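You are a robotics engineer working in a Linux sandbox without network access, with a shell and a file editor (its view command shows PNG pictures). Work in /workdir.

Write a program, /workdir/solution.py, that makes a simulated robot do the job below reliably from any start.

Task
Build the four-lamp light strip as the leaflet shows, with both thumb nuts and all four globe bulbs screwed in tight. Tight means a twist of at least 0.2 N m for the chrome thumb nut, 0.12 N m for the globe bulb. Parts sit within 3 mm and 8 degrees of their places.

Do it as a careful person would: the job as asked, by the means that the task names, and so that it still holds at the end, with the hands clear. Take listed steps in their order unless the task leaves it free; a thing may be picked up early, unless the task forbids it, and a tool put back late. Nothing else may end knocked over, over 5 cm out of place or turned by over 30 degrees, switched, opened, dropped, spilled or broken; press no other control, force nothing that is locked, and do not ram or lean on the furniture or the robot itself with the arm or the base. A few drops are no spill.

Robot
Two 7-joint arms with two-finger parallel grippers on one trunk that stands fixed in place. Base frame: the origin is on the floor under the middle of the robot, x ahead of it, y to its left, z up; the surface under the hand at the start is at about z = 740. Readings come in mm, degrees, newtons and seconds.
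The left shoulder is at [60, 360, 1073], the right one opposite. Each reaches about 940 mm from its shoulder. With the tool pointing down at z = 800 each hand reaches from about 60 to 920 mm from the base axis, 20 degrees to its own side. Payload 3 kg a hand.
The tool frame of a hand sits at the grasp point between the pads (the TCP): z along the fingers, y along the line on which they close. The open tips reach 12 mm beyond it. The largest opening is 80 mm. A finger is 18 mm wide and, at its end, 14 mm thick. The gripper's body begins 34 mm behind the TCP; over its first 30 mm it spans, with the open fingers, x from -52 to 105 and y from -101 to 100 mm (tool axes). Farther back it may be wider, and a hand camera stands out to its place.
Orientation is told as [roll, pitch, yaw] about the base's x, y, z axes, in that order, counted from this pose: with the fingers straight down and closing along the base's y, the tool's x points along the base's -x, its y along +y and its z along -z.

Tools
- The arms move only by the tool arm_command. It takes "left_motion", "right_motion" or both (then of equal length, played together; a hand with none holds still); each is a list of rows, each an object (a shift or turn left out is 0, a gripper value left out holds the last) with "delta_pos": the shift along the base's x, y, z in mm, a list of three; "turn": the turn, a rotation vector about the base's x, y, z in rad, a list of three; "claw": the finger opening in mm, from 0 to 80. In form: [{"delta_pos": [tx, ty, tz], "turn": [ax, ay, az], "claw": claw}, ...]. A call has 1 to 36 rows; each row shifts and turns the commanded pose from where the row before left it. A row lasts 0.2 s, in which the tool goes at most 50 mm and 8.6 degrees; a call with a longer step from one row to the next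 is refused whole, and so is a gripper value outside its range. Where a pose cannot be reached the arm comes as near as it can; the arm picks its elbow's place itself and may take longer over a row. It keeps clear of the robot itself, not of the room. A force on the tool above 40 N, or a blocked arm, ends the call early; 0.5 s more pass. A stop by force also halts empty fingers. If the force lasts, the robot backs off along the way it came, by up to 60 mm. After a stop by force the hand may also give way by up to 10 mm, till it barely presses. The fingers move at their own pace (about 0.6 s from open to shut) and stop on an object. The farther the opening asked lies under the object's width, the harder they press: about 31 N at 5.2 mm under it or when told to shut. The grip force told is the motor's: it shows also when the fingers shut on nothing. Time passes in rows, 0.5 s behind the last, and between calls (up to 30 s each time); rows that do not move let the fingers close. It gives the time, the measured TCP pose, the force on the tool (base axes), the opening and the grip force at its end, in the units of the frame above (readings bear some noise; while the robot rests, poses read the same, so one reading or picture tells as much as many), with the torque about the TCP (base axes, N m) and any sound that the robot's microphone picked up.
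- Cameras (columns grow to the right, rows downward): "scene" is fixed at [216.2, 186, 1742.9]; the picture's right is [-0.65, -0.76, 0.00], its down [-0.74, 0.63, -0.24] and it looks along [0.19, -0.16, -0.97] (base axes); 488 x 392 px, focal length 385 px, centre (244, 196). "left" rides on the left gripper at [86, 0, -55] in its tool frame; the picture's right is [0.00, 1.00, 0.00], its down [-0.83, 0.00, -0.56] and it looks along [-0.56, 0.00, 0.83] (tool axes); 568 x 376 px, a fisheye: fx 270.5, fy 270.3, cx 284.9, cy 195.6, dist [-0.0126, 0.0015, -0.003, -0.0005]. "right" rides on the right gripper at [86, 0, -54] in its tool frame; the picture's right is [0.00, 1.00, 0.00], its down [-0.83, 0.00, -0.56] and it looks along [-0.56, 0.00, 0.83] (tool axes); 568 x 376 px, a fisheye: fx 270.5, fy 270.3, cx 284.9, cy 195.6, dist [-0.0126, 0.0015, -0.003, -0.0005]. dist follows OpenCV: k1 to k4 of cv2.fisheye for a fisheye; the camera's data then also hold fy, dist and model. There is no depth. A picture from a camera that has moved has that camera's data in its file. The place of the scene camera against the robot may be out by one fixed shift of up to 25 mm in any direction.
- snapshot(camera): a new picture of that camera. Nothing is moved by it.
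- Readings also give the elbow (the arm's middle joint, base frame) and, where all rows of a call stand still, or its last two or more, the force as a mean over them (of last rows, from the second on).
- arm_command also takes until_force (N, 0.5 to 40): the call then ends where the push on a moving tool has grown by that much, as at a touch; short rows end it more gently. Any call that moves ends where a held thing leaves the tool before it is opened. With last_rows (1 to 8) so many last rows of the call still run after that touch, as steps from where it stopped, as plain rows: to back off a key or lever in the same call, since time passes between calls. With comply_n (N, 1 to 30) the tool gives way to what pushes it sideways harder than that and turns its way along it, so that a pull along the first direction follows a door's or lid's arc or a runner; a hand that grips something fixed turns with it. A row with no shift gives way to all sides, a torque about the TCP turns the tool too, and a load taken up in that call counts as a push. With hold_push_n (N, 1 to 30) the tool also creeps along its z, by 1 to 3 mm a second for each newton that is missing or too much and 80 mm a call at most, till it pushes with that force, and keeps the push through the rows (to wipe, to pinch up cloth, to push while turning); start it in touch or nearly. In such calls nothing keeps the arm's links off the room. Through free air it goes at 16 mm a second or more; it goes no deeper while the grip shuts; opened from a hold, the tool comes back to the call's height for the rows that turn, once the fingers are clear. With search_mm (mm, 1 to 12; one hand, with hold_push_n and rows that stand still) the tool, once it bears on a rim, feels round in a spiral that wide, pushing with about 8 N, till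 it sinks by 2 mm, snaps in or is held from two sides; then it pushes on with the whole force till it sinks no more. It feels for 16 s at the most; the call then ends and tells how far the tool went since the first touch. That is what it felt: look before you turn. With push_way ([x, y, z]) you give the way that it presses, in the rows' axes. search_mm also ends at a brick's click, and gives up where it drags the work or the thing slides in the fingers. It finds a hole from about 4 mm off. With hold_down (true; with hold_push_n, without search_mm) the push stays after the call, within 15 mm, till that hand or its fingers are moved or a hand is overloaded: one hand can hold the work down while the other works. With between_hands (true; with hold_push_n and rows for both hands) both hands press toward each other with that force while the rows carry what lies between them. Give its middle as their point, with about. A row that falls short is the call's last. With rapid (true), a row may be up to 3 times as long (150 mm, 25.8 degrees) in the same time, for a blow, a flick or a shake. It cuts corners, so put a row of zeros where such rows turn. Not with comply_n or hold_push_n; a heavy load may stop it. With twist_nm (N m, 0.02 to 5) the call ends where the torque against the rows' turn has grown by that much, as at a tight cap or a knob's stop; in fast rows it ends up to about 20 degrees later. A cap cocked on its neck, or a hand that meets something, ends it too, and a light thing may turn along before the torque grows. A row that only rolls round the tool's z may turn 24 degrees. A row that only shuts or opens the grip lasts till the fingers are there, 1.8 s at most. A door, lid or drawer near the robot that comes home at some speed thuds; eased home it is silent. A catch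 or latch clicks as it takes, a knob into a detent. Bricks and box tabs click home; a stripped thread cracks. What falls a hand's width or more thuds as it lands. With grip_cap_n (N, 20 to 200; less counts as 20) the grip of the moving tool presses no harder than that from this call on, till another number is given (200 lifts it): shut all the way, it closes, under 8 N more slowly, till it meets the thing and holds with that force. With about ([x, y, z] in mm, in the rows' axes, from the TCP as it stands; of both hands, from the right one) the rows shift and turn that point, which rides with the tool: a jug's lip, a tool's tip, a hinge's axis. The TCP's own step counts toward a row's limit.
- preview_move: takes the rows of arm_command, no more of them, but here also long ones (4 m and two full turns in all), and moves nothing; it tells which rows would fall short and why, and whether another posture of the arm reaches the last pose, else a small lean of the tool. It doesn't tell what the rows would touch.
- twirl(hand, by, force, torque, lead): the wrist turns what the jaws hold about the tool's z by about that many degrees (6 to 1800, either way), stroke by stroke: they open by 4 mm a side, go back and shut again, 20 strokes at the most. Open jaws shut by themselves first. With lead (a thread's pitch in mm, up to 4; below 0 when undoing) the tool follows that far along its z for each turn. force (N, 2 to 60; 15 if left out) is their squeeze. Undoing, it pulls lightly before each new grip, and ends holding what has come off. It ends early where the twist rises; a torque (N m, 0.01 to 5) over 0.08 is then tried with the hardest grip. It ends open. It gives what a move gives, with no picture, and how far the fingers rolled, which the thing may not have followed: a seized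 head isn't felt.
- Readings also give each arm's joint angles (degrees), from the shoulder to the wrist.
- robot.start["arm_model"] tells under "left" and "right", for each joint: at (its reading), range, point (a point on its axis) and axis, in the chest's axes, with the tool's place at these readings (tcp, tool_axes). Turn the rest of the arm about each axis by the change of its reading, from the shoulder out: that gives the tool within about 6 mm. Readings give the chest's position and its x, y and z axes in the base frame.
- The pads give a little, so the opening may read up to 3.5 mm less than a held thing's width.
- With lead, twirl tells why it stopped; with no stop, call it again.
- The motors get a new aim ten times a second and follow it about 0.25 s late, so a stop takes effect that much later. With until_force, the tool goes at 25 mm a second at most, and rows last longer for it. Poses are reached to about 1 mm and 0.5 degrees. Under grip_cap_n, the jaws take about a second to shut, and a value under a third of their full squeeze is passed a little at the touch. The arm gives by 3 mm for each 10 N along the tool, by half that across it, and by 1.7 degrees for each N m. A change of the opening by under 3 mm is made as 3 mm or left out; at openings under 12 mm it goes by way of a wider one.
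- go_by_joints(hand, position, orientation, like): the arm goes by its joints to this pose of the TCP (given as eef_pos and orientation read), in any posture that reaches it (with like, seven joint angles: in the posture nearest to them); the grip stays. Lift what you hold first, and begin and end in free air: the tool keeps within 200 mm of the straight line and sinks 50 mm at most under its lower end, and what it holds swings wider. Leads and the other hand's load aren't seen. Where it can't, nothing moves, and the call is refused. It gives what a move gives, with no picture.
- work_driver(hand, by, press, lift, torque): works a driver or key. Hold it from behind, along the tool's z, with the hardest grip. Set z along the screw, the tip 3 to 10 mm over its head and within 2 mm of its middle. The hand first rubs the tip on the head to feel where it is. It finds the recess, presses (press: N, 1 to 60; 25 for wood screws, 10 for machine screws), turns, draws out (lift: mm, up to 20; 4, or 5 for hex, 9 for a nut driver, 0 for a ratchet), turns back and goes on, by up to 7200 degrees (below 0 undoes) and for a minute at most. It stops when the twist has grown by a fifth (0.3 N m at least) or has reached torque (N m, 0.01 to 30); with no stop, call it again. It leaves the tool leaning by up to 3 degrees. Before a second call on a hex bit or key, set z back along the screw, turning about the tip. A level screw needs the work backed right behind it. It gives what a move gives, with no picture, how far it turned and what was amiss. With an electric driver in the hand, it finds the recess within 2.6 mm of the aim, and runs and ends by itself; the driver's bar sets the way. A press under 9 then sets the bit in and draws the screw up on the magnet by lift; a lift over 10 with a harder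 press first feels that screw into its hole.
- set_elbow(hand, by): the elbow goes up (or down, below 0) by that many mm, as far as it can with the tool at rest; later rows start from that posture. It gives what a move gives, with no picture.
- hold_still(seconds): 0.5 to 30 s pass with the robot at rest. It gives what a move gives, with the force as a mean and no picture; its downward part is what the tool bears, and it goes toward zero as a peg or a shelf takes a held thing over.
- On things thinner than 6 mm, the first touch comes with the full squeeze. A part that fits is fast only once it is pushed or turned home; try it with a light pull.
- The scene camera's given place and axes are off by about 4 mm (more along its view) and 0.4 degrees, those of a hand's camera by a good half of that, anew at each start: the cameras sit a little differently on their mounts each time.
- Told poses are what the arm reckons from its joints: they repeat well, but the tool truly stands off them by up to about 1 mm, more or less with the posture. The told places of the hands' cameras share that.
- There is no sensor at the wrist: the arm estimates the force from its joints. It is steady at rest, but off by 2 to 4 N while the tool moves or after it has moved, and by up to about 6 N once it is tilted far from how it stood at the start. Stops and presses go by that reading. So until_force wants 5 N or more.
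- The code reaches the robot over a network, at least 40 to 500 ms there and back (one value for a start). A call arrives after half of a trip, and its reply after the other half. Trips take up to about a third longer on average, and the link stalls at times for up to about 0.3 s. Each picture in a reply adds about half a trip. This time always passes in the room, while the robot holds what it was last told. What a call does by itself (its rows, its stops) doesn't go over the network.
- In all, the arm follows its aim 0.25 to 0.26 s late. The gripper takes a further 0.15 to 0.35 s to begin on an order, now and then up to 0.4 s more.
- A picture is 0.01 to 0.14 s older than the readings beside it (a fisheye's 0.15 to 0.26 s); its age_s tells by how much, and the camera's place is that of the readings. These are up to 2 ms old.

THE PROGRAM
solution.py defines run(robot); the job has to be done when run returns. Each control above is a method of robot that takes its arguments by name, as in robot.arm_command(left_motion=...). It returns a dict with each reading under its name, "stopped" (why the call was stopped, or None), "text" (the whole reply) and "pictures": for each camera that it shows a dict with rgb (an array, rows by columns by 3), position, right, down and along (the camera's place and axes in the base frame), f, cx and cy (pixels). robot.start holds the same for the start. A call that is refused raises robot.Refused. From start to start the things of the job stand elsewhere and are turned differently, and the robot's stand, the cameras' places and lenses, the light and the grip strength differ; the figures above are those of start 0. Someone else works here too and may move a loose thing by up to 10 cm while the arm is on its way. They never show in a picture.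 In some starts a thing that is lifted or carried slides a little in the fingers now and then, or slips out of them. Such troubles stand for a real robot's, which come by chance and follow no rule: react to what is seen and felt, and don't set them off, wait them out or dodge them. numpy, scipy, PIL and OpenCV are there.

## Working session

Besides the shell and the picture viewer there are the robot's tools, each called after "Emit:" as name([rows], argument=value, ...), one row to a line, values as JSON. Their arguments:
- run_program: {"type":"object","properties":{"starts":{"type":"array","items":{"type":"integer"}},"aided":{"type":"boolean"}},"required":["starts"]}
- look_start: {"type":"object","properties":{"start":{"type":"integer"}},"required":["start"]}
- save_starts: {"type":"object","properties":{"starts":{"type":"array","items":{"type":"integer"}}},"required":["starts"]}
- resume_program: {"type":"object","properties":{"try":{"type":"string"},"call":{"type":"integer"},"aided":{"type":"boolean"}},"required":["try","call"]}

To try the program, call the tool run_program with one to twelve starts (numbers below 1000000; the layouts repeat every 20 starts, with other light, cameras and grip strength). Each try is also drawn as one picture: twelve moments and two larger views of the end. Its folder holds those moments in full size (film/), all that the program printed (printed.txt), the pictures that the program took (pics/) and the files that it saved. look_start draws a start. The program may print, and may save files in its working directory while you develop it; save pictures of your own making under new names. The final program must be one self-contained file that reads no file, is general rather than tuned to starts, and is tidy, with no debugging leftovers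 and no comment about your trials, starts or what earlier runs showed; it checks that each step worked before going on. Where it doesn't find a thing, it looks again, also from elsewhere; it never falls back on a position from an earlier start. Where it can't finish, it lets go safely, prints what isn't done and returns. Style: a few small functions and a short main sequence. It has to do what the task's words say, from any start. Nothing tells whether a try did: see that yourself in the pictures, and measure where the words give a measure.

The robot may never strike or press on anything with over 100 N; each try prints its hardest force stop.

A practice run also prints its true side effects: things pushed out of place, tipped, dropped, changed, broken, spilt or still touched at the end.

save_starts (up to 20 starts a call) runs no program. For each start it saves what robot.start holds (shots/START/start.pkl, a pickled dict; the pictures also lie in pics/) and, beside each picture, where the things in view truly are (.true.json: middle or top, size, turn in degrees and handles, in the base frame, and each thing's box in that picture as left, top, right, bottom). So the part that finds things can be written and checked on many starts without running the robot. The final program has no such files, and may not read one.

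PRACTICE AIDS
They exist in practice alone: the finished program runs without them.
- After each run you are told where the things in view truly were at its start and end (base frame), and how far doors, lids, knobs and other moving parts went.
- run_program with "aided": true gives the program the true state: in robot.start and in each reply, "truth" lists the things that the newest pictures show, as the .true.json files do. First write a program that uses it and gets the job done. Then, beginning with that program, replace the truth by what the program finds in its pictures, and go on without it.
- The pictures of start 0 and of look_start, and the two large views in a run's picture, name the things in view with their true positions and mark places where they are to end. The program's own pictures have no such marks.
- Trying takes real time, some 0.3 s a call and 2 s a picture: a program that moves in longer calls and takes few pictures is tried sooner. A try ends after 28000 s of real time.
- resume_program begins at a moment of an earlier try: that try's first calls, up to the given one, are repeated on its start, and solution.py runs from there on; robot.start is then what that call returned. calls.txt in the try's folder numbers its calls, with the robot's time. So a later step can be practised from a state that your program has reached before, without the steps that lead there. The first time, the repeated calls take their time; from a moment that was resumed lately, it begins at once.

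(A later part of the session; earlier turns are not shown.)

Emit:
run_program(starts=[0,3,8,13,16,19], aided=true)

```text
start 0: the program ran to its end; ended at 309 s after 181 calls; force stops 0; side effects: none; picture: runs/047_start0/film.png
truly, at the start (base frame, mm): porcelain lampholder middle [333.0, 220.0, 775.0], turned -90.0 degrees; brass lamp sleeve middle [397.0, 222.0, 764.0], turned -90.0 degrees; porcelain lampholder middle [333.0, 155.0, 775.0], turned -90.0 degrees; brass lamp sleeve middle [397.0, 155.0, 764.0], turned -90.0 degrees; porcelain lampholder middle [333.0, -55.0, 775.0], turned -90.0 degrees; brass lamp sleeve middle [397.0, -55.0, 764.0], turned -90.0 degrees; porcelain lampholder middle [333.0, -120.0, 775.0], turned -90.0 degrees; brass lamp sleeve middle [397.0, -122.0, 764.0], turned -90.0 degrees; black spacer middle [333.0, 85.0, 762.0], turned -90.0 degrees; black spacer middle [333.0, 15.0, 762.0], turned -90.0 degrees; chrome lamp cover middle [573.0, 50.0, 762.0], turned -90.0 degrees; chrome thumb nut middle [397.0, 85.0, 761.0], turned -90.0 degrees; chrome thumb nut middle [397.0, 15.0, 761.0], turned -90.0 degrees; globe bulb middle [335.0, 295.0, 789.0], turned -90.0 degrees; globe bulb middle [419.0, 295.0, 789.0], turned -90.0 degrees; globe bulb middle [335.0, -195.0, 789.0], turned -90.0 degrees
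truly, at the end (base frame, mm): porcelain lampholder middle [485.0, 207.0, 779.0], turned 179.0 degrees; brass lamp sleeve middle [397.0, 222.0, 764.0], turned -90.0 degrees; porcelain lampholder middle [485.0, 102.0, 779.0], turned -90.0 degrees; brass lamp sleeve middle [397.0, 155.0, 764.0], turned -90.0 degrees; porcelain lampholder middle [485.0, -3.0, 779.0], turned -90.0 degrees; brass lamp sleeve middle [397.0, -55.0, 764.0], turned -90.0 degrees; porcelain lampholder middle [485.0, -108.0, 779.0], turned -91.0 degrees; brass lamp sleeve middle [397.0, -122.0, 764.0], turned -90.0 degrees; black spacer middle [485.0, 155.0, 766.0], turned -135.0 degrees; chrome lamp cover middle [485.0, 49.0, 768.0], turned -90.0 degrees; chrome thumb nut middle [397.0, 85.0, 761.0], turned -90.0 degrees; chrome thumb nut middle [397.0, 15.0, 761.0], turned -90.0 degrees; globe bulb middle [335.0, -195.0, 789.0], turned -90.0 degrees; globe bulb middle [419.0, -195.0, 789.0], turned -90.0 degrees; lamp back pan middle [485.0, 50.0, 772.0], turned -90.0 degrees; lamp parts board middle [455.0, 50.0, 755.0], turned -90.0 degrees
142 FOUND AGAIN lampholder [ 357.55 -137.71  750.71] yaw 2.32 tilt 0.0 TRUE [358.0, -138.0, 775.0] foot 752.0 yaw -89.0 tilt 0

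start 3: the program ran to its end; ended at 338 s after 199 calls; force stops 0; side effects: none; picture: runs/047_start3/film.png
truly, at the start (base frame, mm): porcelain lampholder middle [333.0, 220.0, 775.0], turned -90.0 degrees; brass lamp sleeve middle [397.0, 222.0, 764.0], turned -90.0 degrees; porcelain lampholder middle [333.0, 155.0, 775.0], turned -90.0 degrees; brass lamp sleeve middle [397.0, 155.0, 764.0], turned -90.0 degrees; porcelain lampholder middle [333.0, -55.0, 775.0], turned -90.0 degrees; brass lamp sleeve middle [397.0, -55.0, 764.0], turned -90.0 degrees; porcelain lampholder middle [333.0, -120.0, 775.0], turned -90.0 degrees; brass lamp sleeve middle [397.0, -122.0, 764.0], turned -90.0 degrees; black spacer middle [333.0, 85.0, 762.0], turned -90.0 degrees; black spacer middle [333.0, 15.0, 762.0], turned -90.0 degrees; chrome lamp cover middle [573.0, 50.0, 762.0], turned -90.0 degrees; chrome thumb nut middle [397.0, 85.0, 761.0], turned -90.0 degrees; chrome thumb nut middle [397.0, 15.0, 761.0], turned -90.0 degrees; globe bulb middle [335.0, 295.0, 789.0], turned -90.0 degrees; globe bulb middle [419.0, 295.0, 789.0], turned -90.0 degrees; globe bulb middle [335.0, -195.0, 789.0], turned -90.0 degrees
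truly, at the end (base frame, mm): porcelain lampholder middle [485.0, 207.0, 779.0], turned -90.0 degrees; brass lamp sleeve middle [397.0, 222.0, 764.0], turned -90.0 degrees; porcelain lampholder middle [485.0, 102.0, 779.0], turned -90.0 degrees; brass lamp sleeve middle [397.0, 155.0, 764.0], turned -90.0 degrees; porcelain lampholder middle [485.0, -3.0, 779.0], turned -90.0 degrees; brass lamp sleeve middle [397.0, -55.0, 764.0], turned -90.0 degrees; porcelain lampholder middle [485.0, -108.0, 779.0], turned -91.0 degrees; brass lamp sleeve middle [397.0, -122.0, 764.0], turned -90.0 degrees; black spacer middle [485.0, 154.0, 766.0], turned -135.0 degrees; chrome lamp cover middle [485.0, 50.0, 768.0], turned -90.0 degrees; chrome thumb nut middle [397.0, 85.0, 761.0], turned -90.0 degrees; chrome thumb nut middle [337.0, -58.0, 761.0], turned -89.0 degrees; globe bulb middle [335.0, 295.0, 789.0], turned -90.0 degrees; globe bulb middle [419.0, 295.0, 789.0], turned -90.0 degrees; globe bulb middle [335.0, -195.0, 789.0], turned -90.0 degrees; globe bulb middle [419.0, -195.0, 789.0], turned -90.0 degrees
85   reply [332.3 -54.3 830.8] 0.0 stopped in row 4 (left hand): the held thing left the tool; the commanded pose is now the measured one
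95 FOUND AGAIN lampholder [331.57 -54.12 751.28] yaw 90.52 tilt 0.0 TRUE [332.0, -54.0, 775.0] foot 752.0 yaw -90.0 tilt 0
261 FOUND AGAIN thumb nut [336.23 -57.42 751.28] yaw -0.61 tilt 0.0 TRUE [337.0, -58.0, 761.0] foot 752.0 yaw -89.0 tilt 0

start 8: the program ran to its end; ended at 279 s after 168 calls; force stops 0; side effects: none; picture: runs/047_start8/film.png
truly, at the start (base frame, mm): porcelain lampholder middle [333.0, 220.0, 775.0], turned -90.0 degrees; brass lamp sleeve middle [397.0, 222.0, 764.0], turned -90.0 degrees; porcelain lampholder middle [333.0, 155.0, 775.0], turned -90.0 degrees; brass lamp sleeve middle [397.0, 155.0, 764.0], turned -90.0 degrees; porcelain lampholder middle [333.0, -55.0, 775.0], turned -90.0 degrees; brass lamp sleeve middle [397.0, -55.0, 764.0], turned -90.0 degrees; porcelain lampholder middle [333.0, -120.0, 775.0], turned -90.0 degrees; brass lamp sleeve middle [397.0, -122.0, 764.0], turned -90.0 degrees; black spacer middle [333.0, 85.0, 762.0], turned -90.0 degrees; black spacer middle [333.0, 15.0, 762.0], turned -90.0 degrees; chrome lamp cover middle [573.0, 50.0, 762.0], turned -90.0 degrees; chrome thumb nut middle [397.0, 85.0, 761.0], turned -90.0 degrees; chrome thumb nut middle [397.0, 15.0, 761.0], turned -90.0 degrees; globe bulb middle [335.0, 295.0, 789.0], turned -90.0 degrees; globe bulb middle [419.0, 295.0, 789.0], turned -90.0 degrees; globe bulb middle [335.0, -195.0, 789.0], turned -90.0 degrees
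truly, at the end (base frame, mm): porcelain lampholder middle [486.0, 207.0, 779.0], turned -90.0 degrees; brass lamp sleeve middle [397.0, 222.0, 764.0], turned -90.0 degrees; porcelain lampholder middle [485.0, 102.0, 779.0], turned -90.0 degrees; brass lamp sleeve middle [397.0, 155.0, 764.0], turned -90.0 degrees; porcelain lampholder middle [485.0, -3.0, 779.0], turned -90.0 degrees; brass lamp sleeve middle [397.0, -55.0, 764.0], turned -90.0 degrees; porcelain lampholder middle [485.0, -108.0, 779.0], turned 0.0 degrees; brass lamp sleeve middle [397.0, -122.0, 764.0], turned -90.0 degrees; black spacer middle [485.0, 155.0, 766.0], turned -45.0 degrees; chrome lamp cover middle [485.0, 49.0, 768.0], turned -90.0 degrees; chrome thumb nut middle [397.0, 85.0, 761.0], turned -90.0 degrees; chrome thumb nut middle [397.0, 15.0, 761.0], turned -90.0 degrees; globe bulb middle [419.0, 295.0, 789.0], turned -90.0 degrees; globe bulb middle [335.0, -195.0, 789.0], turned -90.0 degrees; globe bulb middle [419.0, -195.0, 789.0], turned -90.0 degrees; lamp back pan middle [485.0, 50.0, 772.0], turned -90.0 degrees

start 13: the program ran to its end; ended at 318 s after 164 calls; force stops 0; side effects: none; picture: runs/047_start13/film.png
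truly, at the start (base frame, mm): porcelain lampholder middle [333.0, 220.0, 775.0], turned -90.0 degrees; brass lamp sleeve middle [397.0, 222.0, 764.0], turned -90.0 degrees; porcelain lampholder middle [333.0, 155.0, 775.0], turned -90.0 degrees; brass lamp sleeve middle [397.0, 155.0, 764.0], turned -90.0 degrees; porcelain lampholder middle [333.0, -55.0, 775.0], turned -90.0 degrees; brass lamp sleeve middle [397.0, -55.0, 764.0], turned -90.0 degrees; porcelain lampholder middle [333.0, -120.0, 775.0], turned -90.0 degrees; brass lamp sleeve middle [397.0, -122.0, 764.0], turned -90.0 degrees; black spacer middle [333.0, 85.0, 762.0], turned -90.0 degrees; black spacer middle [333.0, 15.0, 762.0], turned -90.0 degrees; chrome lamp cover middle [573.0, 50.0, 762.0], turned -90.0 degrees; chrome thumb nut middle [397.0, 85.0, 761.0], turned -90.0 degrees; chrome thumb nut middle [397.0, 15.0, 761.0], turned -90.0 degrees; globe bulb middle [335.0, 295.0, 789.0], turned -90.0 degrees; globe bulb middle [419.0, 295.0, 789.0], turned -90.0 degrees; globe bulb middle [335.0, -195.0, 789.0], turned -90.0 degrees
truly, at the end (base frame, mm): porcelain lampholder middle [485.0, 207.0, 779.0], turned -180.0 degrees; brass lamp sleeve middle [397.0, 222.0, 764.0], turned -90.0 degrees; porcelain lampholder middle [485.0, 102.0, 779.0], turned -90.0 degrees; brass lamp sleeve middle [397.0, 155.0, 764.0], turned -90.0 degrees; porcelain lampholder middle [485.0, -2.0, 779.0], turned -89.0 degrees; brass lamp sleeve middle [397.0, -55.0, 764.0], turned -90.0 degrees; porcelain lampholder middle [485.0, -108.0, 779.0], turned 0.0 degrees; brass lamp sleeve middle [397.0, -122.0, 764.0], turned -90.0 degrees; black spacer middle [485.0, 154.0, 766.0], turned -135.0 degrees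; chrome lamp cover middle [485.0, 49.0, 768.0], turned -90.0 degrees; chrome thumb nut middle [397.0, 85.0, 761.0], turned -90.0 degrees; chrome thumb nut middle [397.0, 15.0, 761.0], turned -90.0 degrees; globe bulb middle [335.0, 295.0, 789.0], turned -90.0 degrees; globe bulb middle [419.0, 295.0, 789.0], turned -90.0 degrees; globe bulb middle [335.0, -195.0, 789.0], turned -90.0 degrees; globe bulb middle [419.0, -195.0, 789.0], turned -90.0 degrees

start 16: the program ran to its end; ended at 317 s after 186 calls; force stops 1, the hardest at 40 N; side effects: none; picture: runs/047_start16/film.png
truly, at the start (base frame, mm): porcelain lampholder middle [333.0, 220.0, 775.0], turned -90.0 degrees; brass lamp sleeve middle [397.0, 222.0, 764.0], turned -90.0 degrees; porcelain lampholder middle [333.0, 155.0, 775.0], turned -90.0 degrees; brass lamp sleeve middle [397.0, 155.0, 764.0], turned -90.0 degrees; porcelain lampholder middle [333.0, -55.0, 775.0], turned -90.0 degrees; brass lamp sleeve middle [397.0, -55.0, 764.0], turned -90.0 degrees; porcelain lampholder middle [333.0, -120.0, 775.0], turned -90.0 degrees; brass lamp sleeve middle [397.0, -122.0, 764.0], turned -90.0 degrees; black spacer middle [333.0, 85.0, 762.0], turned -90.0 degrees; black spacer middle [333.0, 15.0, 762.0], turned -90.0 degrees; chrome lamp cover middle [573.0, 50.0, 762.0], turned -90.0 degrees; chrome thumb nut middle [397.0, 85.0, 761.0], turned -90.0 degrees; chrome thumb nut middle [397.0, 15.0, 761.0], turned -90.0 degrees; globe bulb middle [335.0, 295.0, 789.0], turned -90.0 degrees; globe bulb middle [419.0, 295.0, 789.0], turned -90.0 degrees; globe bulb middle [335.0, -195.0, 789.0], turned -90.0 degrees
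truly, at the end (base frame, mm): porcelain lampholder middle [485.0, 207.0, 779.0], turned 180.0 degrees; brass lamp sleeve middle [397.0, 222.0, 764.0], turned -90.0 degrees; porcelain lampholder middle [486.0, 102.0, 779.0], turned -90.0 degrees; brass lamp sleeve middle [397.0, 155.0, 764.0], turned -90.0 degrees; porcelain lampholder middle [485.0, -3.0, 779.0], turned -90.0 degrees; brass lamp sleeve middle [397.0, -55.0, 764.0], turned -90.0 degrees; porcelain lampholder middle [485.0, -108.0, 779.0], turned -90.0 degrees; brass lamp sleeve middle [397.0, -122.0, 764.0], turned -90.0 degrees; black spacer middle [485.0, 155.0, 766.0], turned -135.0 degrees; chrome lamp cover middle [485.0, 49.0, 768.0], turned -90.0 degrees; chrome thumb nut middle [397.0, 85.0, 761.0], turned -90.0 degrees; chrome thumb nut middle [397.0, 15.0, 761.0], turned -90.0 degrees; globe bulb middle [335.0, -195.0, 789.0], turned -90.0 degrees; globe bulb middle [419.0, -195.0, 789.0], turned -90.0 degrees; lamp back pan middle [485.0, 50.0, 772.0], turned -90.0 degrees; lamp parts board middle [455.0, 50.0, 755.0], turned -90.0 degrees
86   reply [332.4 -55.7 830.7] 0.0 stopped in row 4 (left hand): the held thing left the tool; the commanded pose is now the measured one
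96 FOUND AGAIN lampholder [332.06 -55.84 751.08] yaw 89.68 tilt 0.0 TRUE [333.0, -56.0, 775.0] foot 752.0 yaw -91.0 tilt 0

start 19: the program ran to its end; ended at 320 s after 164 calls; force stops 0; side effects: none; picture: runs/047_start19/film.png
truly, at the start (base frame, mm): porcelain lampholder middle [333.0, 220.0, 775.0], turned -90.0 degrees; brass lamp sleeve middle [397.0, 222.0, 764.0], turned -90.0 degrees; porcelain lampholder middle [333.0, 155.0, 775.0], turned -90.0 degrees; brass lamp sleeve middle [397.0, 155.0, 764.0], turned -90.0 degrees; porcelain lampholder middle [333.0, -55.0, 775.0], turned -90.0 degrees; brass lamp sleeve middle [397.0, -55.0, 764.0], turned -90.0 degrees; porcelain lampholder middle [333.0, -120.0, 775.0], turned -90.0 degrees; brass lamp sleeve middle [397.0, -122.0, 764.0], turned -90.0 degrees; black spacer middle [333.0, 85.0, 762.0], turned -90.0 degrees; black spacer middle [333.0, 15.0, 762.0], turned -90.0 degrees; chrome lamp cover middle [573.0, 50.0, 762.0], turned -90.0 degrees; chrome thumb nut middle [397.0, 85.0, 761.0], turned -90.0 degrees; chrome thumb nut middle [397.0, 15.0, 761.0], turned -90.0 degrees; globe bulb middle [335.0, 295.0, 789.0], turned -90.0 degrees; globe bulb middle [419.0, 295.0, 789.0], turned -90.0 degrees; globe bulb middle [335.0, -195.0, 789.0], turned -90.0 degrees
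truly, at the end (base frame, mm): porcelain lampholder middle [486.0, 207.0, 779.0], turned -90.0 degrees; brass lamp sleeve middle [397.0, 222.0, 764.0], turned -90.0 degrees; porcelain lampholder middle [485.0, 102.0, 779.0], turned -89.0 degrees; brass lamp sleeve middle [397.0, 155.0, 764.0], turned -90.0 degrees; porcelain lampholder middle [485.0, -3.0, 779.0], turned -89.0 degrees; brass lamp sleeve middle [397.0, -55.0, 764.0], turned -90.0 degrees; porcelain lampholder middle [484.0, -108.0, 779.0], turned -90.0 degrees; brass lamp sleeve middle [397.0, -122.0, 764.0], turned -90.0 degrees; black spacer middle [486.0, 155.0, 766.0], turned -45.0 degrees; chrome lamp cover middle [484.0, 49.0, 768.0], turned -90.0 degrees; chrome thumb nut middle [397.0, 85.0, 761.0], turned -90.0 degrees; chrome thumb nut middle [397.0, 15.0, 761.0], turned -90.0 degrees; globe bulb middle [335.0, 295.0, 789.0], turned -90.0 degrees; globe bulb middle [335.0, -195.0, 789.0], turned -90.0 degrees; globe bulb middle [419.0, -195.0, 789.0], turned -90.0 degrees; lamp back pan middle [485.0, 50.0, 772.0], turned -90.0 degrees
```

```bash
cd /workdir && diff src_046/d.py src/d.py; grep -n "passed its limit\|handiest" runs/047_start16/log.txt | cut -c1-400 | head -40; ls runs | tail -20
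```

```text
119,120c119,120
<         swing = abs(yaw - bench.hand.angles[0]) * part.kind.radius * bool(bench.held)
<         return min(room, 5) + min(room, 12) / 10 - abs(yaw) / 120 - swing / 20000
---
>         swing = abs(yaw - bench.hand.angles[0]) * bool(bench.held and part.kind.period)
>         return min(room, 5) + min(room, 12) / 10 - abs(yaw) / 120 - swing / 50
18:  64.1   handiest 10 (array([332.38, -55.12, 790.08]), array([-30.,   0.,   0.]), 41) 13.7
26:  83.8   handiest 3 (array([484.88,  -3.23, 795.  ]), array([-29.44,  -0.1 ,   0.  ]), 34) 18.3
35:  95.7   handiest 10 (array([332.06, -55.84, 790.08]), array([-30.,   0.,   0.]), 41) 13.6
43: 130.7   handiest 0 (array([484.01,  -2.72, 794.9 ]), array([-28.63,   0.  ,  -0.  ]), 34) 18.3
55: 144.0   handiest 10 (array([332.88, 155.01, 790.08]), array([-30.,   0.,   0.]), 41) 13.7
63: 156.1   handiest 3 (array([484.01, 102.06, 795.5 ]), array([-29.45,   0.  ,   0.  ]), 34) 18.6
75: 169.9   handiest 9 (array([ 332.14, -120.24,  790.08]), array([-45.,   0.,   0.]), 41) 13.8
83: 182.4   handiest 0 (array([ 484.51, -107.82,  794.9 ]), array([-45.28,  -0.2 ,   0.  ]), 34) 4.1
95: 195.5   handiest 15 (array([333.02, 220.19, 790.08]), array([45.,  0.,  0.]), 41) 14.0
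103: 209.2   handiest 2 (array([484.83, 206.22, 794.7 ]), array([-44.89,  -0.2 ,   0.  ]), 34) 12.6
108: 220.1   lower 792.2 False [485.3 207.2 794.7] F [-0.1  1.4  1.1] stopped in row 9 (left hand): the force on the tool passed its limit at 40 N (the readings are from after the 
115: 223.6   handiest 12 (array([332.57,  14.98, 769.08]), array([0., 0., 0.]), 34) 13.9
123: 235.5   handiest 15 (array([484.3 , -55.43, 772.6 ]), array([-44.71,   0.1 ,   0.  ]), 27) 6.1
135: 250.3   handiest 12 (array([332.56,  85.26, 769.08]), array([0., 0., 0.]), 34) 13.7
143: 262.2   handiest 15 (array([484.55, 154.15, 772.9 ]), array([-44.71,   0.3 ,  -0.  ]), 27) 6.4
155: 277.2   handiest 0 (array([572.64,  48.98, 767.08]), array([-90.1,   0. ,   0. ]), 76) 9.6
163: 289.7   handiest 0 (array([484.67,  49.63, 773.  ]), array([-90.1,   0. ,   0. ]), 69) 11.3
045_start3
045_start4
045_start7
045_start9
046_start100
046_start101
046_start102
046_start103
046_start104
046_start105
046_start106
046_start107
046_start108
046_start109
047_start0
047_start13
047_start16
047_start19
047_start3
047_start8
```

```bash
cd /workdir && cat mk.sh && cat src/a.py src/b.py
```

```text
#!/bin/bash
# mk.sh [extra files]: development build;  mk.sh final: the program alone
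cd /workdir
if [ "$1" = final ]; then cat src/a.py src/b.py src/c.py src/d.py > solution.py; else cat src/a.py src/b.py src/c.py src/d.py src/z.py "$@" > solution.py; fi
python3 -m py_compile solution.py && wc -l solution.py
"""Builds the four-lamp light strip with the left arm and its hand camera.

Every part is a few simple solids whose outlines are matched to the edges in the pictures. That finds the
parts, calibrates the camera, and measures how a part sits in the fingers. Units: mm, degrees, base frame.
"""
from collections import namedtuple
from contextlib import suppress
from itertools import combinations, product

import cv2
import numpy as np
from scipy.linalg import block_diag
from scipy.spatial.transform import Rotation

UP = np.array([0.0, 0.0, 1.0])
LEVEL = np.eye(3)
DOWN = np.diag([-1.0, 1.0, -1.0])  # the tool's axes at no roll, pitch or yaw
TABLE_Z = 740.0
BOARD_THICKNESS = 12.0
POCKETS = (-52.5, 52.5, -157.5, 157.5)  # along the strip, from its middle
STUDS = (-105.0, 105.0)
LEAFLET_Y = -130.0  # across the strip: beyond this stands the leaflet, whose drawings look like parts


class Failure(Exception):
    """A step that can't be finished."""


# ---------------------------------------------------------------- shapes

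Solid = namedtuple("Solid", "centre half round")  # round: how many of its axes are round
ANGLES = np.linspace(0, 2 * np.pi, 49)
CIRCLE = np.c_[np.cos(ANGLES), np.sin(ANGLES), 0 * ANGLES]
SQUARE = np.array([[1, 1, 0], [-1, 1, 0], [-1, -1, 0], [1, -1, 0], [1, 1, 0.0]])


def box(half_x, half_y, low, high, x=0.0, y=0.0):
    return Solid(np.array([x, y, (low + high) / 2]), np.array([half_x, half_y, (high - low) / 2]), 0)


def tube(radius, low, high, x=0.0):
    return box(radius, radius, low, high, x)._replace(round=2)


def ball(radius, low, high):
    return box(radius, radius, low, high)._replace(round=3)


def ring(radius, z, x=0.0):
    return CIRCLE * radius + [x, 0, z]


def turned(yaw, pitch=0.0, roll=0.0):
    return Rotation.from_euler("xyz", [roll, pitch, yaw], degrees=True).as_matrix()


def wrap(angle, period=360.0):
    return (angle + period / 2) % period - period / 2


def skin(solid, spacing=5.0):
    """Points all over the surface of a solid."""
    grid = np.array(list(product(*[np.linspace(-1, 1, 2 + int(2 * h / spacing)) for h in solid.half])))
    grid = grid[np.abs(grid).max(1) == 1]
    part = grid[:, :solid.round]
    part *= (np.abs(part).max(1, initial=0) / (np.linalg.norm(part, axis=1) + 1e-9))[:, None]
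    return grid * solid.half + solid.centre


def gap(solid, points):
    """How far points are from a solid (below zero inside it)."""
    k, offset = solid.round, np.abs(points - solid.centre)
    out = offset[:, k:] - solid.half[k:]
    if k:
        out = np.c_[out, (np.linalg.norm(offset[:, :k] / solid.half[:k], axis=1) - 1) * solid.half[:k].min()]
    return np.linalg.norm(np.maximum(out, 0), axis=1) + np.minimum(out.max(1), 0)


def hides(solid, points, eye, grown):
    """Which points a solid hides from the eye."""
    k, half = solid.round, solid.half + grown
    start, way = (points - solid.centre) / half, (eye - points) / half + 1e-12
    a, b = (-1 - start[:, k:]) / way[:, k:], (1 - start[:, k:]) / way[:, k:]
    enter, leave = np.minimum(a, b).max(1, initial=0), np.maximum(a, b).min(1, initial=1)
    if k:
        start, way = start[:, :k], way[:, :k]
        a, b = (way * way).sum(1), (start * way).sum(1)
        root = np.sqrt(np.maximum(b * b - a * ((start * start).sum(1) - 1), 0))
        enter, leave = np.maximum(enter, (-b - root) / a), np.minimum(leave, (root - b) / a)
    return enter < leave


def contours(solid, eye):
    """The lines that a solid can show to the eye."""
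    eye = (eye - solid.centre) / solid.half
    if solid.round == 3:
        far = max(np.linalg.norm(eye), 1.01)
        facing = turned(*np.degrees([np.arctan2(eye[1], eye[0]), np.arccos(eye[2] / far)]))
        lines = [ring(np.sqrt(1 - far ** -2), 1 / far) @ facing.T]
    else:
        rim, corners = SQUARE, SQUARE[:4]
        if solid.round:
            graze = np.arctan2(eye[1], eye[0]) + np.array([1, -1]) * np.arccos(1 / max(np.hypot(*eye[:2]), 1))
            rim, corners = CIRCLE, np.c_[np.cos(graze), np.sin(graze), 0 * graze]
        lines = [rim + UP, rim - UP] + [np.array([c - UP, c + UP]) for c in corners]
    return [line * solid.half + solid.centre for line in lines]


def glint(eye, up):
    """The outline of what a toppled chrome nut shows: where it mirrors the room, for the rest mirrors the ground."""
    if up[2] < -0.9:
        return [ring(12, 0), ring(3.4, 0)]
    x, y, _ = up + eye / np.linalg.norm(eye)
    sweep = np.linspace(-1, 1, 13)[:, None]
    angles, dome = np.arctan2(y, x) + 0.96 * sweep, 1 - sweep ** 2
    arc = np.c_[np.cos(angles), np.sin(angles), 0 * angles]
    return [np.vstack([12 * arc, (12 - 4.5 * dome) * arc[::-1] + (13.2 + 4 * dome) * UP, 12 * arc[0]]), ring(3.4, 0)]


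def beads(lines, spacing):
    """Evenly spaced points along lines, and the lines' directions there."""
    starts, ways = np.vstack([line[:-1] for line in lines]), np.vstack([np.diff(line, axis=0) for line in lines])
    lengths = np.linalg.norm(ways, axis=1)
    ends = np.cumsum(lengths)
    along = np.arange(spacing / 2, ends[-1], spacing)
    i = np.searchsorted(ends, along)
    ways = ways[i] / lengths[i, None]
    return starts[i] + ways * (along - ends[i] + lengths[i])[:, None], ways


class Kind:
    """A shape standing on its foot, and how it is gripped.

    period: the turn after which it looks the same (0 if round); grip: height of the grasp point; width: size
    between the pads; lean: how far from upright it may be let go and still come to stand; tilts: the
    tilts in which it is looked for once it has fallen (up to 90 if both its ends are alike).
    """

    def __init__(self, name, solids, marks=(), tint="pale", period=0, grip=0, width=0, lean=0, tilts=()):
        self.name, self.solids, self.marks, self.tint = name, solids, list(marks), tint
        self.period, self.grip, self.width, self.lean, self.tilts = period, grip, width, lean, tilts
        self.skin = np.vstack([skin(solid) for solid in solids])
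        self.height = self.skin[:, 2].max()
        self.radius = np.hypot(*self.skin[:, :2].T).max()
        self.core = 0.8 * self.skin[::len(self.skin) // 12] + 0.2 * self.skin.mean(0)


HOLDER = Kind("lampholder", [box(12.85, 12.85, 0, 9.3), tube(11.27, 9.3, 45.2)], [ring(7.57, 45.1)],
              period=90, grip=39, width=23, lean=22, tilts=range(18, 181, 18))
SPACER = Kind("spacer", [tube(7.9, 0, 19.85)], [ring(3.4, 19.85), ring(3.4, 0)], "dark",
              grip=18, width=16, lean=29, tilts=range(18, 91, 18))
NUT = Kind("thumb nut", [tube(12, 0, 13.2), ball(10.3, 7, 18.5)], [ring(3.4, 0)],
           grip=15, width=25, lean=35, tilts=(90, 180))
SLEEVE = Kind("sleeve", [tube(17, 0, 23.3)], [ring(12.33, 23.3), ring(12.33, 0)], "brass",
              grip=20, width=34, lean=35, tilts=range(18, 91, 18))
BULB = Kind("bulb", [ball(25.1, 24.8, 75), tube(6.6, 5, 26)], grip=50, width=50, tilts=range(18, 91, 18))
NECK = np.array([(z, max(6.6, 0.7 * z - 5)) for z in range(4, 32, 2)])  # a bulb's height and radius below its globe
COVER = Kind("cover", [box(210, 29.1, 0, 20.9)],
             [ring(12.5, 20.9, x) for x in POCKETS] + [ring(3.7, 20.9, x) for x in STUDS],
             period=180, grip=16, width=58)
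WALLS = [wall for x in POCKETS for side in (15.1, -15.1)
         for wall in (box(1.3, 16.4, 3.4, 11, x + side), box(16.4, 1.3, 3.4, 11, x, side))]
PAN = Kind("back pan", [box(205, 24.8, 0, 3.4), *WALLS] + [tube(2.85, 3.4, 39.8, x) for x in STUDS], period=180)
BARREL = Kind("lampholder's barrel", HOLDER.solids[1:])
GLOBE = Kind("bulb's globe", BULB.solids[:1])
CAP = Kind("bulb's cap", [tube(6.6, -45, -30)])  # from the middle of the globe
SOCKET = Kind("lampholder's socket", [tube(11.27, 44.9, 45.2)], HOLDER.marks)
BOARD = Kind("board", [box(280, 155, -1, 0, y=30)])  # its top, from the pan that is fixed to it
RACK = Kind("bulb rack", [box(23, 68, 0, 19)])
PEG = Kind("peg", [tube(2.5, 0, 14)])
KIT = {PAN: 1, COVER: 1, BULB: 4, SLEEVE: 4, HOLDER: 4, SPACER: 2, NUT: 2}

# The leaflet's steps. foot: the part's final height over the board; entry: the height that it must clear;
# guide: what shows where its seat is; thread: how deep it is screwed in, the pitch, and the twist in N m.
Thread = namedtuple("Thread", "depth lead torque")
Step = namedtuple("Step", "kind places foot entry guide thread")
STEPS = [Step(HOLDER, POCKETS, 4, 11, PAN, None),
         Step(SPACER, STUDS, 4, 40, PAN, None),
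         Step(COVER, (0.0,), 6, 50, PAN, None),
         Step(NUT, STUDS, 27, 40, PAN, Thread(6, 1.0, 0.22)),
         Step(SLEEVE, POCKETS, 27, 50, BARREL, None),
         Step(BULB, POCKETS, 31, 50, SOCKET, Thread(8, 2.8, 0.22))]


def hand_solids(opening):
    """The gripper in its tool frame: body and fingers, then the camera's stalk, the box behind and the wrist."""
    y = opening / 2
    fingers = [solid for side in (1, -1) for solid in (
        box(9, 8, -9, 12, 0, side * (y + 7.5)), box(10, 11, -21, -9, 0, side * (y + 15)),
        box(11, 13, -34, -21, 0, side * (y + 21)))]
    return [box(23, 101, -150, -34), *fingers,
            box(53, 14, -100, -44, 53), box(26, 20, -100, -42, -26), tube(50, -260, -100)]


class Thing:
    """A shape at a place: pos is the middle of its foot, the columns of axes are its own axes."""

    def __init__(self, kind, pos, axes=LEVEL):
        self.kind, self.pos, self.axes = kind, np.array(pos, float), axes

    def world(self, points):
        return np.asarray(points) @ self.axes.T + self.pos

    def local(self, points):
        return (points - self.pos) @ self.axes

    def carrying(self, other):
        """Where another thing is, if its place is told in this one's frame."""
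        return Thing(other.kind, self.world(other.pos), self.axes @ other.axes)

    def seeing(self, other):
        """Another thing's place in this one's frame."""
        return Thing(other.kind, self.local(other.pos), self.axes.T @ other.axes)

    def shift(self, twist):
        self.pos, self.axes = self.pos + twist[:3], Rotation.from_rotvec(twist[3:]).as_matrix() @ self.axes

    @property
    def yaw(self):
        return np.degrees(np.arctan2(self.axes[1, 0], self.axes[0, 0]))

    @property
    def tilt(self):
        return np.degrees(np.arccos(np.clip(self.axes[2, 2], -1, 1)))

    @property
    def fallen(self):
        return bool(self.tilt > 10) and self.kind is not COVER

    @property
    def middle(self):
        return self.world(self.kind.height / 2 * UP)

    @property
    def grasp_point(self):
        return self.world(self.kind.grip * UP)


# ---------------------------------------------------------------- seeing

class View:
    """One picture of the hand camera. mount is the camera's true place against its told one."""

    def __init__(self, picture, tool, opening, mount):
        self.picture, self.tool, self.opening, self.mount = picture, tool, opening, mount
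        axes = np.array([picture["right"], picture["down"], picture["along"]]).T
        self.told = Thing(None, picture["position"], Rotation.from_matrix(axes).as_matrix())
        self.rgb = cv2.GaussianBlur(picture["rgb"].astype(np.float32), (0, 0), 0.7)
        slope = cv2.Sobel(self.rgb, -1, 1, 0, scale=1 / 8) + 1j * cv2.Sobel(self.rgb, -1, 0, 1, scale=1 / 8)
        doubled = (slope * slope).sum(2)
        self.edges = (doubled / (np.abs(doubled) + 15 ** 2)).astype(np.complex64)
        red, blue = self.rgb[..., 0] + 8, self.rgb[..., 2] + 8
        warm = (red - blue) / (red + blue)
        self.tints = {"pale": np.clip((0.21 - warm) / 0.1, 0, 1), "brass": np.clip((warm - 0.26) / 0.08, 0, 1),
                      "dark": np.clip((150 - self.rgb.max(2)) / 50, 0, 1)}

    @property
    def eye(self):
        return self.told.world(self.mount.pos)

    def project(self, points):
        lens = self.picture
        seen = (points - self.eye) @ (self.told.axes @ self.mount.axes)
        aside = np.hypot(seen[..., 0], seen[..., 1]) + 1e-9
        angle = np.arctan2(aside, seen[..., 2])
        scale = angle * np.polyval([*lens["dist"][::-1], 1], np.minimum(angle * angle, 2)) / aside
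        return seen[..., :2] * scale[..., None] * [lens["f"], lens["fy"]] + [lens["cx"], lens["cy"]]

    def sample(self, image, points):
        pixels = np.rint(self.project(points)).astype(int)
        return image[pixels[..., 1].clip(0, image.shape[0] - 1), pixels[..., 0].clip(0, image.shape[1] - 1)]

    def outline(self, thing, others=(), spacing=2.0):
        """The visible points on a thing's edges: places, pixels, normals, and their share of all that face us."""
        kind, eye, lens = thing.kind, thing.local(self.eye), self.picture
        lines = [line for solid in kind.solids for line in contours(solid, eye)] + kind.marks
        points, ways = beads(glint(eye, thing.axes[2]) if kind is NUT and thing.tilt > 25 else lines, spacing)
        facing = ~np.any([hides(solid, points, eye, -0.15) for solid in kind.solids], 0)
        points, ways = thing.world(points[facing]), ways[facing] @ thing.axes.T
        pixels = self.project(points)
        seen = (pixels > 5).all(1) & (pixels < np.array(self.rgb.shape[1::-1]) - 6).all(1)
        seen &= np.hypot(*(pixels - [lens["cx"], lens["cy"]]).T) < 1.02 * lens["f"]
        screens = [(other, other.kind.solids) for other in others if other is not thing]
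        for screen, solids in screens + [(self.tool, hand_solids(self.opening)[:-3])]:
            local, eye = screen.local(points), screen.local(self.eye)
            for solid in solids:
                seen &= ~hides(solid, local, eye, 0.3)
        points, pixels = points[seen], pixels[seen]
        normals = (self.project(points + 0.1 * ways[seen]) - pixels) @ [1j, -1]
        return points, pixels, normals / (np.abs(normals) + 1e-12), seen.sum() / max(len(seen), 1)

    def nearest_edges(self, pixels, normals, reach):
        """How far along each normal the picture has an edge, and how sure that is."""
        steps = np.arange(-3 * reach - 1, 3 * reach + 1.1, 0.5)
        probes = (pixels @ [1, 1j])[:, None] + normals[:, None] * steps
        colours = cv2.remap(self.rgb, np.float32(probes.real), np.float32(probes.imag), cv2.INTER_CUBIC,
                            borderMode=cv2.BORDER_REPLICATE)
        change = np.linalg.norm(colours[:, 2:] - colours[:, :-2], axis=2)
        before, here, after = change[:, :-2], change[:, 1:-1], change[:, 2:]
        peak = (here > before) & (here >= after)
        offsets = steps[2:-2] + peak * 0.25 * (before - after) / np.minimum(before - 2 * here + after, -1e-6)
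        trust = peak * here ** 2 / (here ** 2 + 15 ** 2) * np.exp(-0.5 * (offsets / reach) ** 2)
        best = np.arange(len(pixels)), trust.argmax(1)
        return offsets[best], trust[best]

    def equations(self, thing, others, reach):
        """Normal equations for the small shift and turn of a thing that would lay its outline on the edges."""
        points, pixels, normals, _ = self.outline(thing, others)
        if not len(points):
            return np.zeros((6, 6)), np.zeros(6)
        offsets, trust = self.nearest_edges(pixels, normals, reach)
        rates = (((self.project(points[:, None] + 0.01 * LEVEL) - pixels[:, None]) @ [100, 100j])
                 * normals.conj()[:, None]).real
        rates = np.c_[rates, np.cross(points - thing.pos, rates)]
        weighted = 0.1 * trust * rates.T  # neighbouring points share their errors
        return weighted @ rates, weighted @ offsets

    def scan(self, kind, axes, spots, edges, others=()):
        """How well the picture matches a kind of thing at each of many spots."""
        tint = self.sample(self.tints[kind.tint], spots[:, None] + kind.core @ axes.T).mean(1)
        hopeful = np.flatnonzero(tint > 0.3)
        tiles = np.rint((spots[hopeful] - spots.mean(0)) / (50 + kind.radius)) @ [1, 1e2, 1e4]
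        scores = np.zeros(len(spots))
        for tile in np.unique(tiles):
            some = hopeful[tiles == tile]
            model = Thing(kind, spots[some].mean(0), axes)
            points, _, normals, share = self.outline(model, others, 2 + kind.radius / 12)
            if share > 0.1:
                found = self.sample(edges, points + (spots[some] - model.pos)[:, None])
                scores[some] = (found * normals.conj() ** 2).real.mean(1) * min(1, share / 0.5)
        return scores * np.minimum(1, tint / 0.5)

    def softened(self, blur, known=()):
        """The edges, blurred by so many pixels, without those that known things explain."""
        explained = np.zeros(self.edges.shape, np.uint8)
        for thing in known:
            columns, rows = np.rint(self.outline(thing, known, 0.7)[1]).astype(int).T
            explained[rows, columns] = 1
        edges = self.edges * (1 - cv2.dilate(explained, np.ones((5, 5))))
        return cv2.GaussianBlur(edges.real, (0, 0), blur) + 1j * cv2.GaussianBlur(edges.imag, (0, 0), blur)


def evidence(views, thing, others):
    """How well a thing's outline lies on edges (0 to 1), and the share of it that is in sight."""
    matches, shares = [[0.0]], []
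    for view in views:
        points, _, normals, share = view.outline(thing, others)
        matches.append((view.sample(view.edges, points) * normals.conj() ** 2).real)
        shares.append(share)
    return np.concatenate(matches).mean(), max(shares)


def likeness(view, thing, others):
    """Like the evidence, but the edges have to run both ways, and a thing that is mostly out of sight counts less."""
    points, _, normals, share = view.outline(thing, others)
    match = (view.sample(view.edges, points) * normals.conj() ** 2).real
    weights = (normals[:, None] * np.exp(1j * ANGLES[:24:3])).real ** 4
    return np.sqrt(np.maximum(match @ weights / (weights.sum(0) + 1e-9), 0)).mean() ** 2 * min(1, 2 * share)


def refine(views, thing, others, play, frame=LEVEL, reaches=(2.5, 2, 1.5, 1, 1)):
    """Lays a thing's outline on the edges. play: how far it may shift (mm) and turn (degrees) in frame's axes."""
    frame = block_diag(frame, frame)
    stiffness = frame @ np.diag((np.r_[play[:3], np.radians(play[3:])] + 1e-6) ** -2.0) @ frame.T
    moved = np.zeros(6)
    for reach in reaches:
        terms = [view.equations(thing, others, reach) for view in views]
        step = np.linalg.solve(stiffness + sum(t[0] for t in terms), sum(t[1] for t in terms) - stiffness @ moved)
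        thing.shift(step)
        moved += step


def lattice(middle, spans, spacing):
    ticks = [spacing * np.arange(-int(span / spacing), int(span / spacing) + 1) for span in spans]
    return np.stack(np.meshgrid(*ticks), -1).reshape(-1, 3) + middle


def snap(view, thing, others, spans, turns=(0,), frame=LEVEL):
    """Moves a thing to its best match within spans (mm in frame's axes) and turns (degrees about the upright)."""
    spots, edges = thing.pos + lattice(0, spans, 1.0) @ frame.T, view.softened(1.2)
    others = [other for other in others if other is not thing]
    scores = np.array([view.scan(thing.kind, turned(turn) @ thing.axes, spots, edges, others) for turn in turns])
    if scores.max() > 0.1:
        turn, spot = np.unravel_index(scores.argmax(), scores.shape)
        thing.pos, thing.axes = spots[spot], turned(turns[turn]) @ thing.axes


def postures(kind, tilts=(), spacing=20):
    """The axes that a kind of thing may have: upright, and tilted every way."""
    yaws = np.arange(0, kind.period, min(15, 600 / kind.radius)) if kind.period else [0]
    return [turned(yaw) for yaw in yaws] + [turned(yaw, tilt) for tilt in tilts for yaw in range(0, 360, spacing)]


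def likelihood(match):
    """Ranks a match (score, thing). In doubt, a thing stands."""
    return match[0] + 0.03 * (not match[1].fallen)


def search(views, kind, known, spots, all_axes, count, tipping=0, blur=1.5):
    """The best matches for a kind of thing with its middle near one of the spots, as (score, thing), best first."""
    edges = [view.softened(blur + kind.radius / 150, known) for view in views]
    guesses = []
    for axes in all_axes:
        places = spots - kind.height / 2 * axes[:, 2]
        scores = np.mean([view.scan(kind, axes, places, e) for view, e in zip(views, edges)], 0)
        for _ in range(count + 2):
            best = scores.argmax()
            guesses.append((scores[best], Thing(kind, places[best], axes)))
            scores[np.hypot(*(places - places[best])[:, :2].T) < 14] = -1
    guesses = sorted(guesses, key=lambda guess: -guess[0])[:4 * count + 6]
    matches = []
    for _, thing in guesses:
        refine(views, thing, known, [5, 5, 5, tipping, tipping, 15], reaches=(3, 2, 2, 1.5, 1.5, 1, 1, 1))
        matches.append((np.mean([likeness(view, thing, known) for view in views]), thing))
    distinct = []
    for score, thing in sorted(matches, key=likelihood, reverse=True):
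        rivals = [other for other in known if other.kind is kind] + [other for _, other in distinct]
        if all(np.linalg.norm(thing.middle - other.middle) > 15 for other in rivals):
            distinct.append((score, thing))
    return distinct[:count]


def search_anyhow(views, kind, known, spots):
    """The best match for a thing in any posture: first roughly where it is, then closely how it lies."""
    tipping = 2 if kind is NUT else 10  # chrome shows too little of its outline to tell a slight lean
    rough = search(views, kind, known, spots, postures(kind, {90, 180} & set(kind.tilts), 30), 3, tipping, blur=2.5)
    spots = np.vstack([lattice(thing.middle, [9, 9, 9], 3) for _, thing in rough])
    close = search(views, kind, known, spots, postures(kind, kind.tilts), 2, 1.5 * tipping)
    return max(rough + close, key=likelihood)


def bulb_axes(views, globe, others):
    """The axes that put a bulb's neck where the pictures show one. Where they show none, it is upright."""
    centre, turns = globe.world(BULB.grip * UP), np.mgrid[0:360:2.5, 0:130:2].reshape(2, -1).T
    axes = Rotation.from_euler("ZY", turns, degrees=True).apply(UP)
    spine = centre + axes[:, None] * (NECK[:, :1] - BULB.grip)
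    screens = [(thing, solid) for thing in [globe, *others] for solid in thing.kind.solids
               if gap(solid, thing.local(centre[None])) < 60]
    scores = np.zeros(len(turns))
    for view, side in product(views, (1, -1)):
        aside = np.cross(axes, centre - view.eye)
        points = spine + side * (aside / np.linalg.norm(aside, axis=1, keepdims=True))[:, None] * NECK[:, 1:]
        ways = np.angle(np.gradient(view.project(points) @ [1, 1j], axis=1))
        match = -(view.sample(view.softened(0.8), points) * np.exp(-2j * ways)).real
        hidden = np.any([hides(solid, thing.local(points.reshape(-1, 3)), thing.local(view.eye), 0.3)
                         for thing, solid in screens], 0)
        scores += ((match - 0.25) * ~hidden.reshape(match.shape)).sum(1)
    return turned(*turns[scores.argmax()]) if scores.max() > max(scores[0], 0) + 2 else LEVEL


def follow_cap(view, bulb):
    """Turns a bulb about its globe till its cap lies where a picture shows it."""
    centre, globe = bulb.grasp_point, Thing(GLOBE, bulb.pos, bulb.axes)
    caps = [Thing(CAP, centre, turned(0, *tips) @ bulb.axes) for tips in product(range(-15, 16, 5), repeat=2)]
    for cap in caps:
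        refine([view], cap, [globe], [0, 0, 0, 4, 4, 0], reaches=(3, 2, 1.5, 1))
    bulb.axes = max(caps, key=lambda cap: likeness(view, cap, [globe])).axes
    bulb.pos = centre - BULB.grip * bulb.axes[:, 2]


def calibrate(views, things, mount, reaches):
    """Adjusts the camera's mount, the board's height and the places of the things on it to all the views."""
    size = 7 + 3 * len(things)
    for reach in reaches:
        normal, pull = 0.001 * np.eye(size), np.zeros(size)
        for view, (i, thing) in product(views, enumerate(things)):
            twist = np.zeros((6, size))  # how each unknown moves the thing as the camera sees it
            twist[:, :6] = -block_diag(view.told.axes, view.told.axes)
            twist[:3, 3:6] = np.cross(thing.pos - view.eye, view.told.axes.T).T
            twist[2, 6] = twist[0, 7 + 3 * i] = twist[1, 8 + 3 * i] = 1
            twist[5, 9 + 3 * i] = thing.kind.period > 0
            weights, pulls = view.equations(thing, things, reach)
            normal += twist.T @ weights @ twist
            pull += twist.T @ pulls
        step = np.linalg.solve(normal, pull)
        mount.shift(step[:6])
        for thing, (x, y, turn) in zip(things, step[7:].reshape(-1, 3)):
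            thing.shift(np.array([x, y, step[6], 0, 0, turn]))


def follow(view, things, others):
    """Shifts and turns things as one, by a little, to where a picture shows them."""
    stiffness, moved = np.diag([1, 1, np.radians(0.3) ** -2]) / 4, np.zeros(3)
    twists = np.zeros((len(things), 6, 3))
    twists[:, 0, 0] = twists[:, 1, 1] = twists[:, 5, 2] = 1
    twists[:, :3, 2] = np.cross(UP, [thing.pos - things[0].pos for thing in things])
    for reach in (4, 3, 2, 1.5, 1, 1):
        normal, pull = stiffness.copy(), -stiffness @ moved
        for thing, twist in zip(things, twists):
            weights, pulls = view.equations(thing, others, reach)
            normal += twist.T @ weights @ twist
            pull += twist.T @ pulls
        step = np.linalg.solve(normal, pull)
        moved += step
        for thing, twist in zip(things, twists):
            thing.shift(twist @ step)
```

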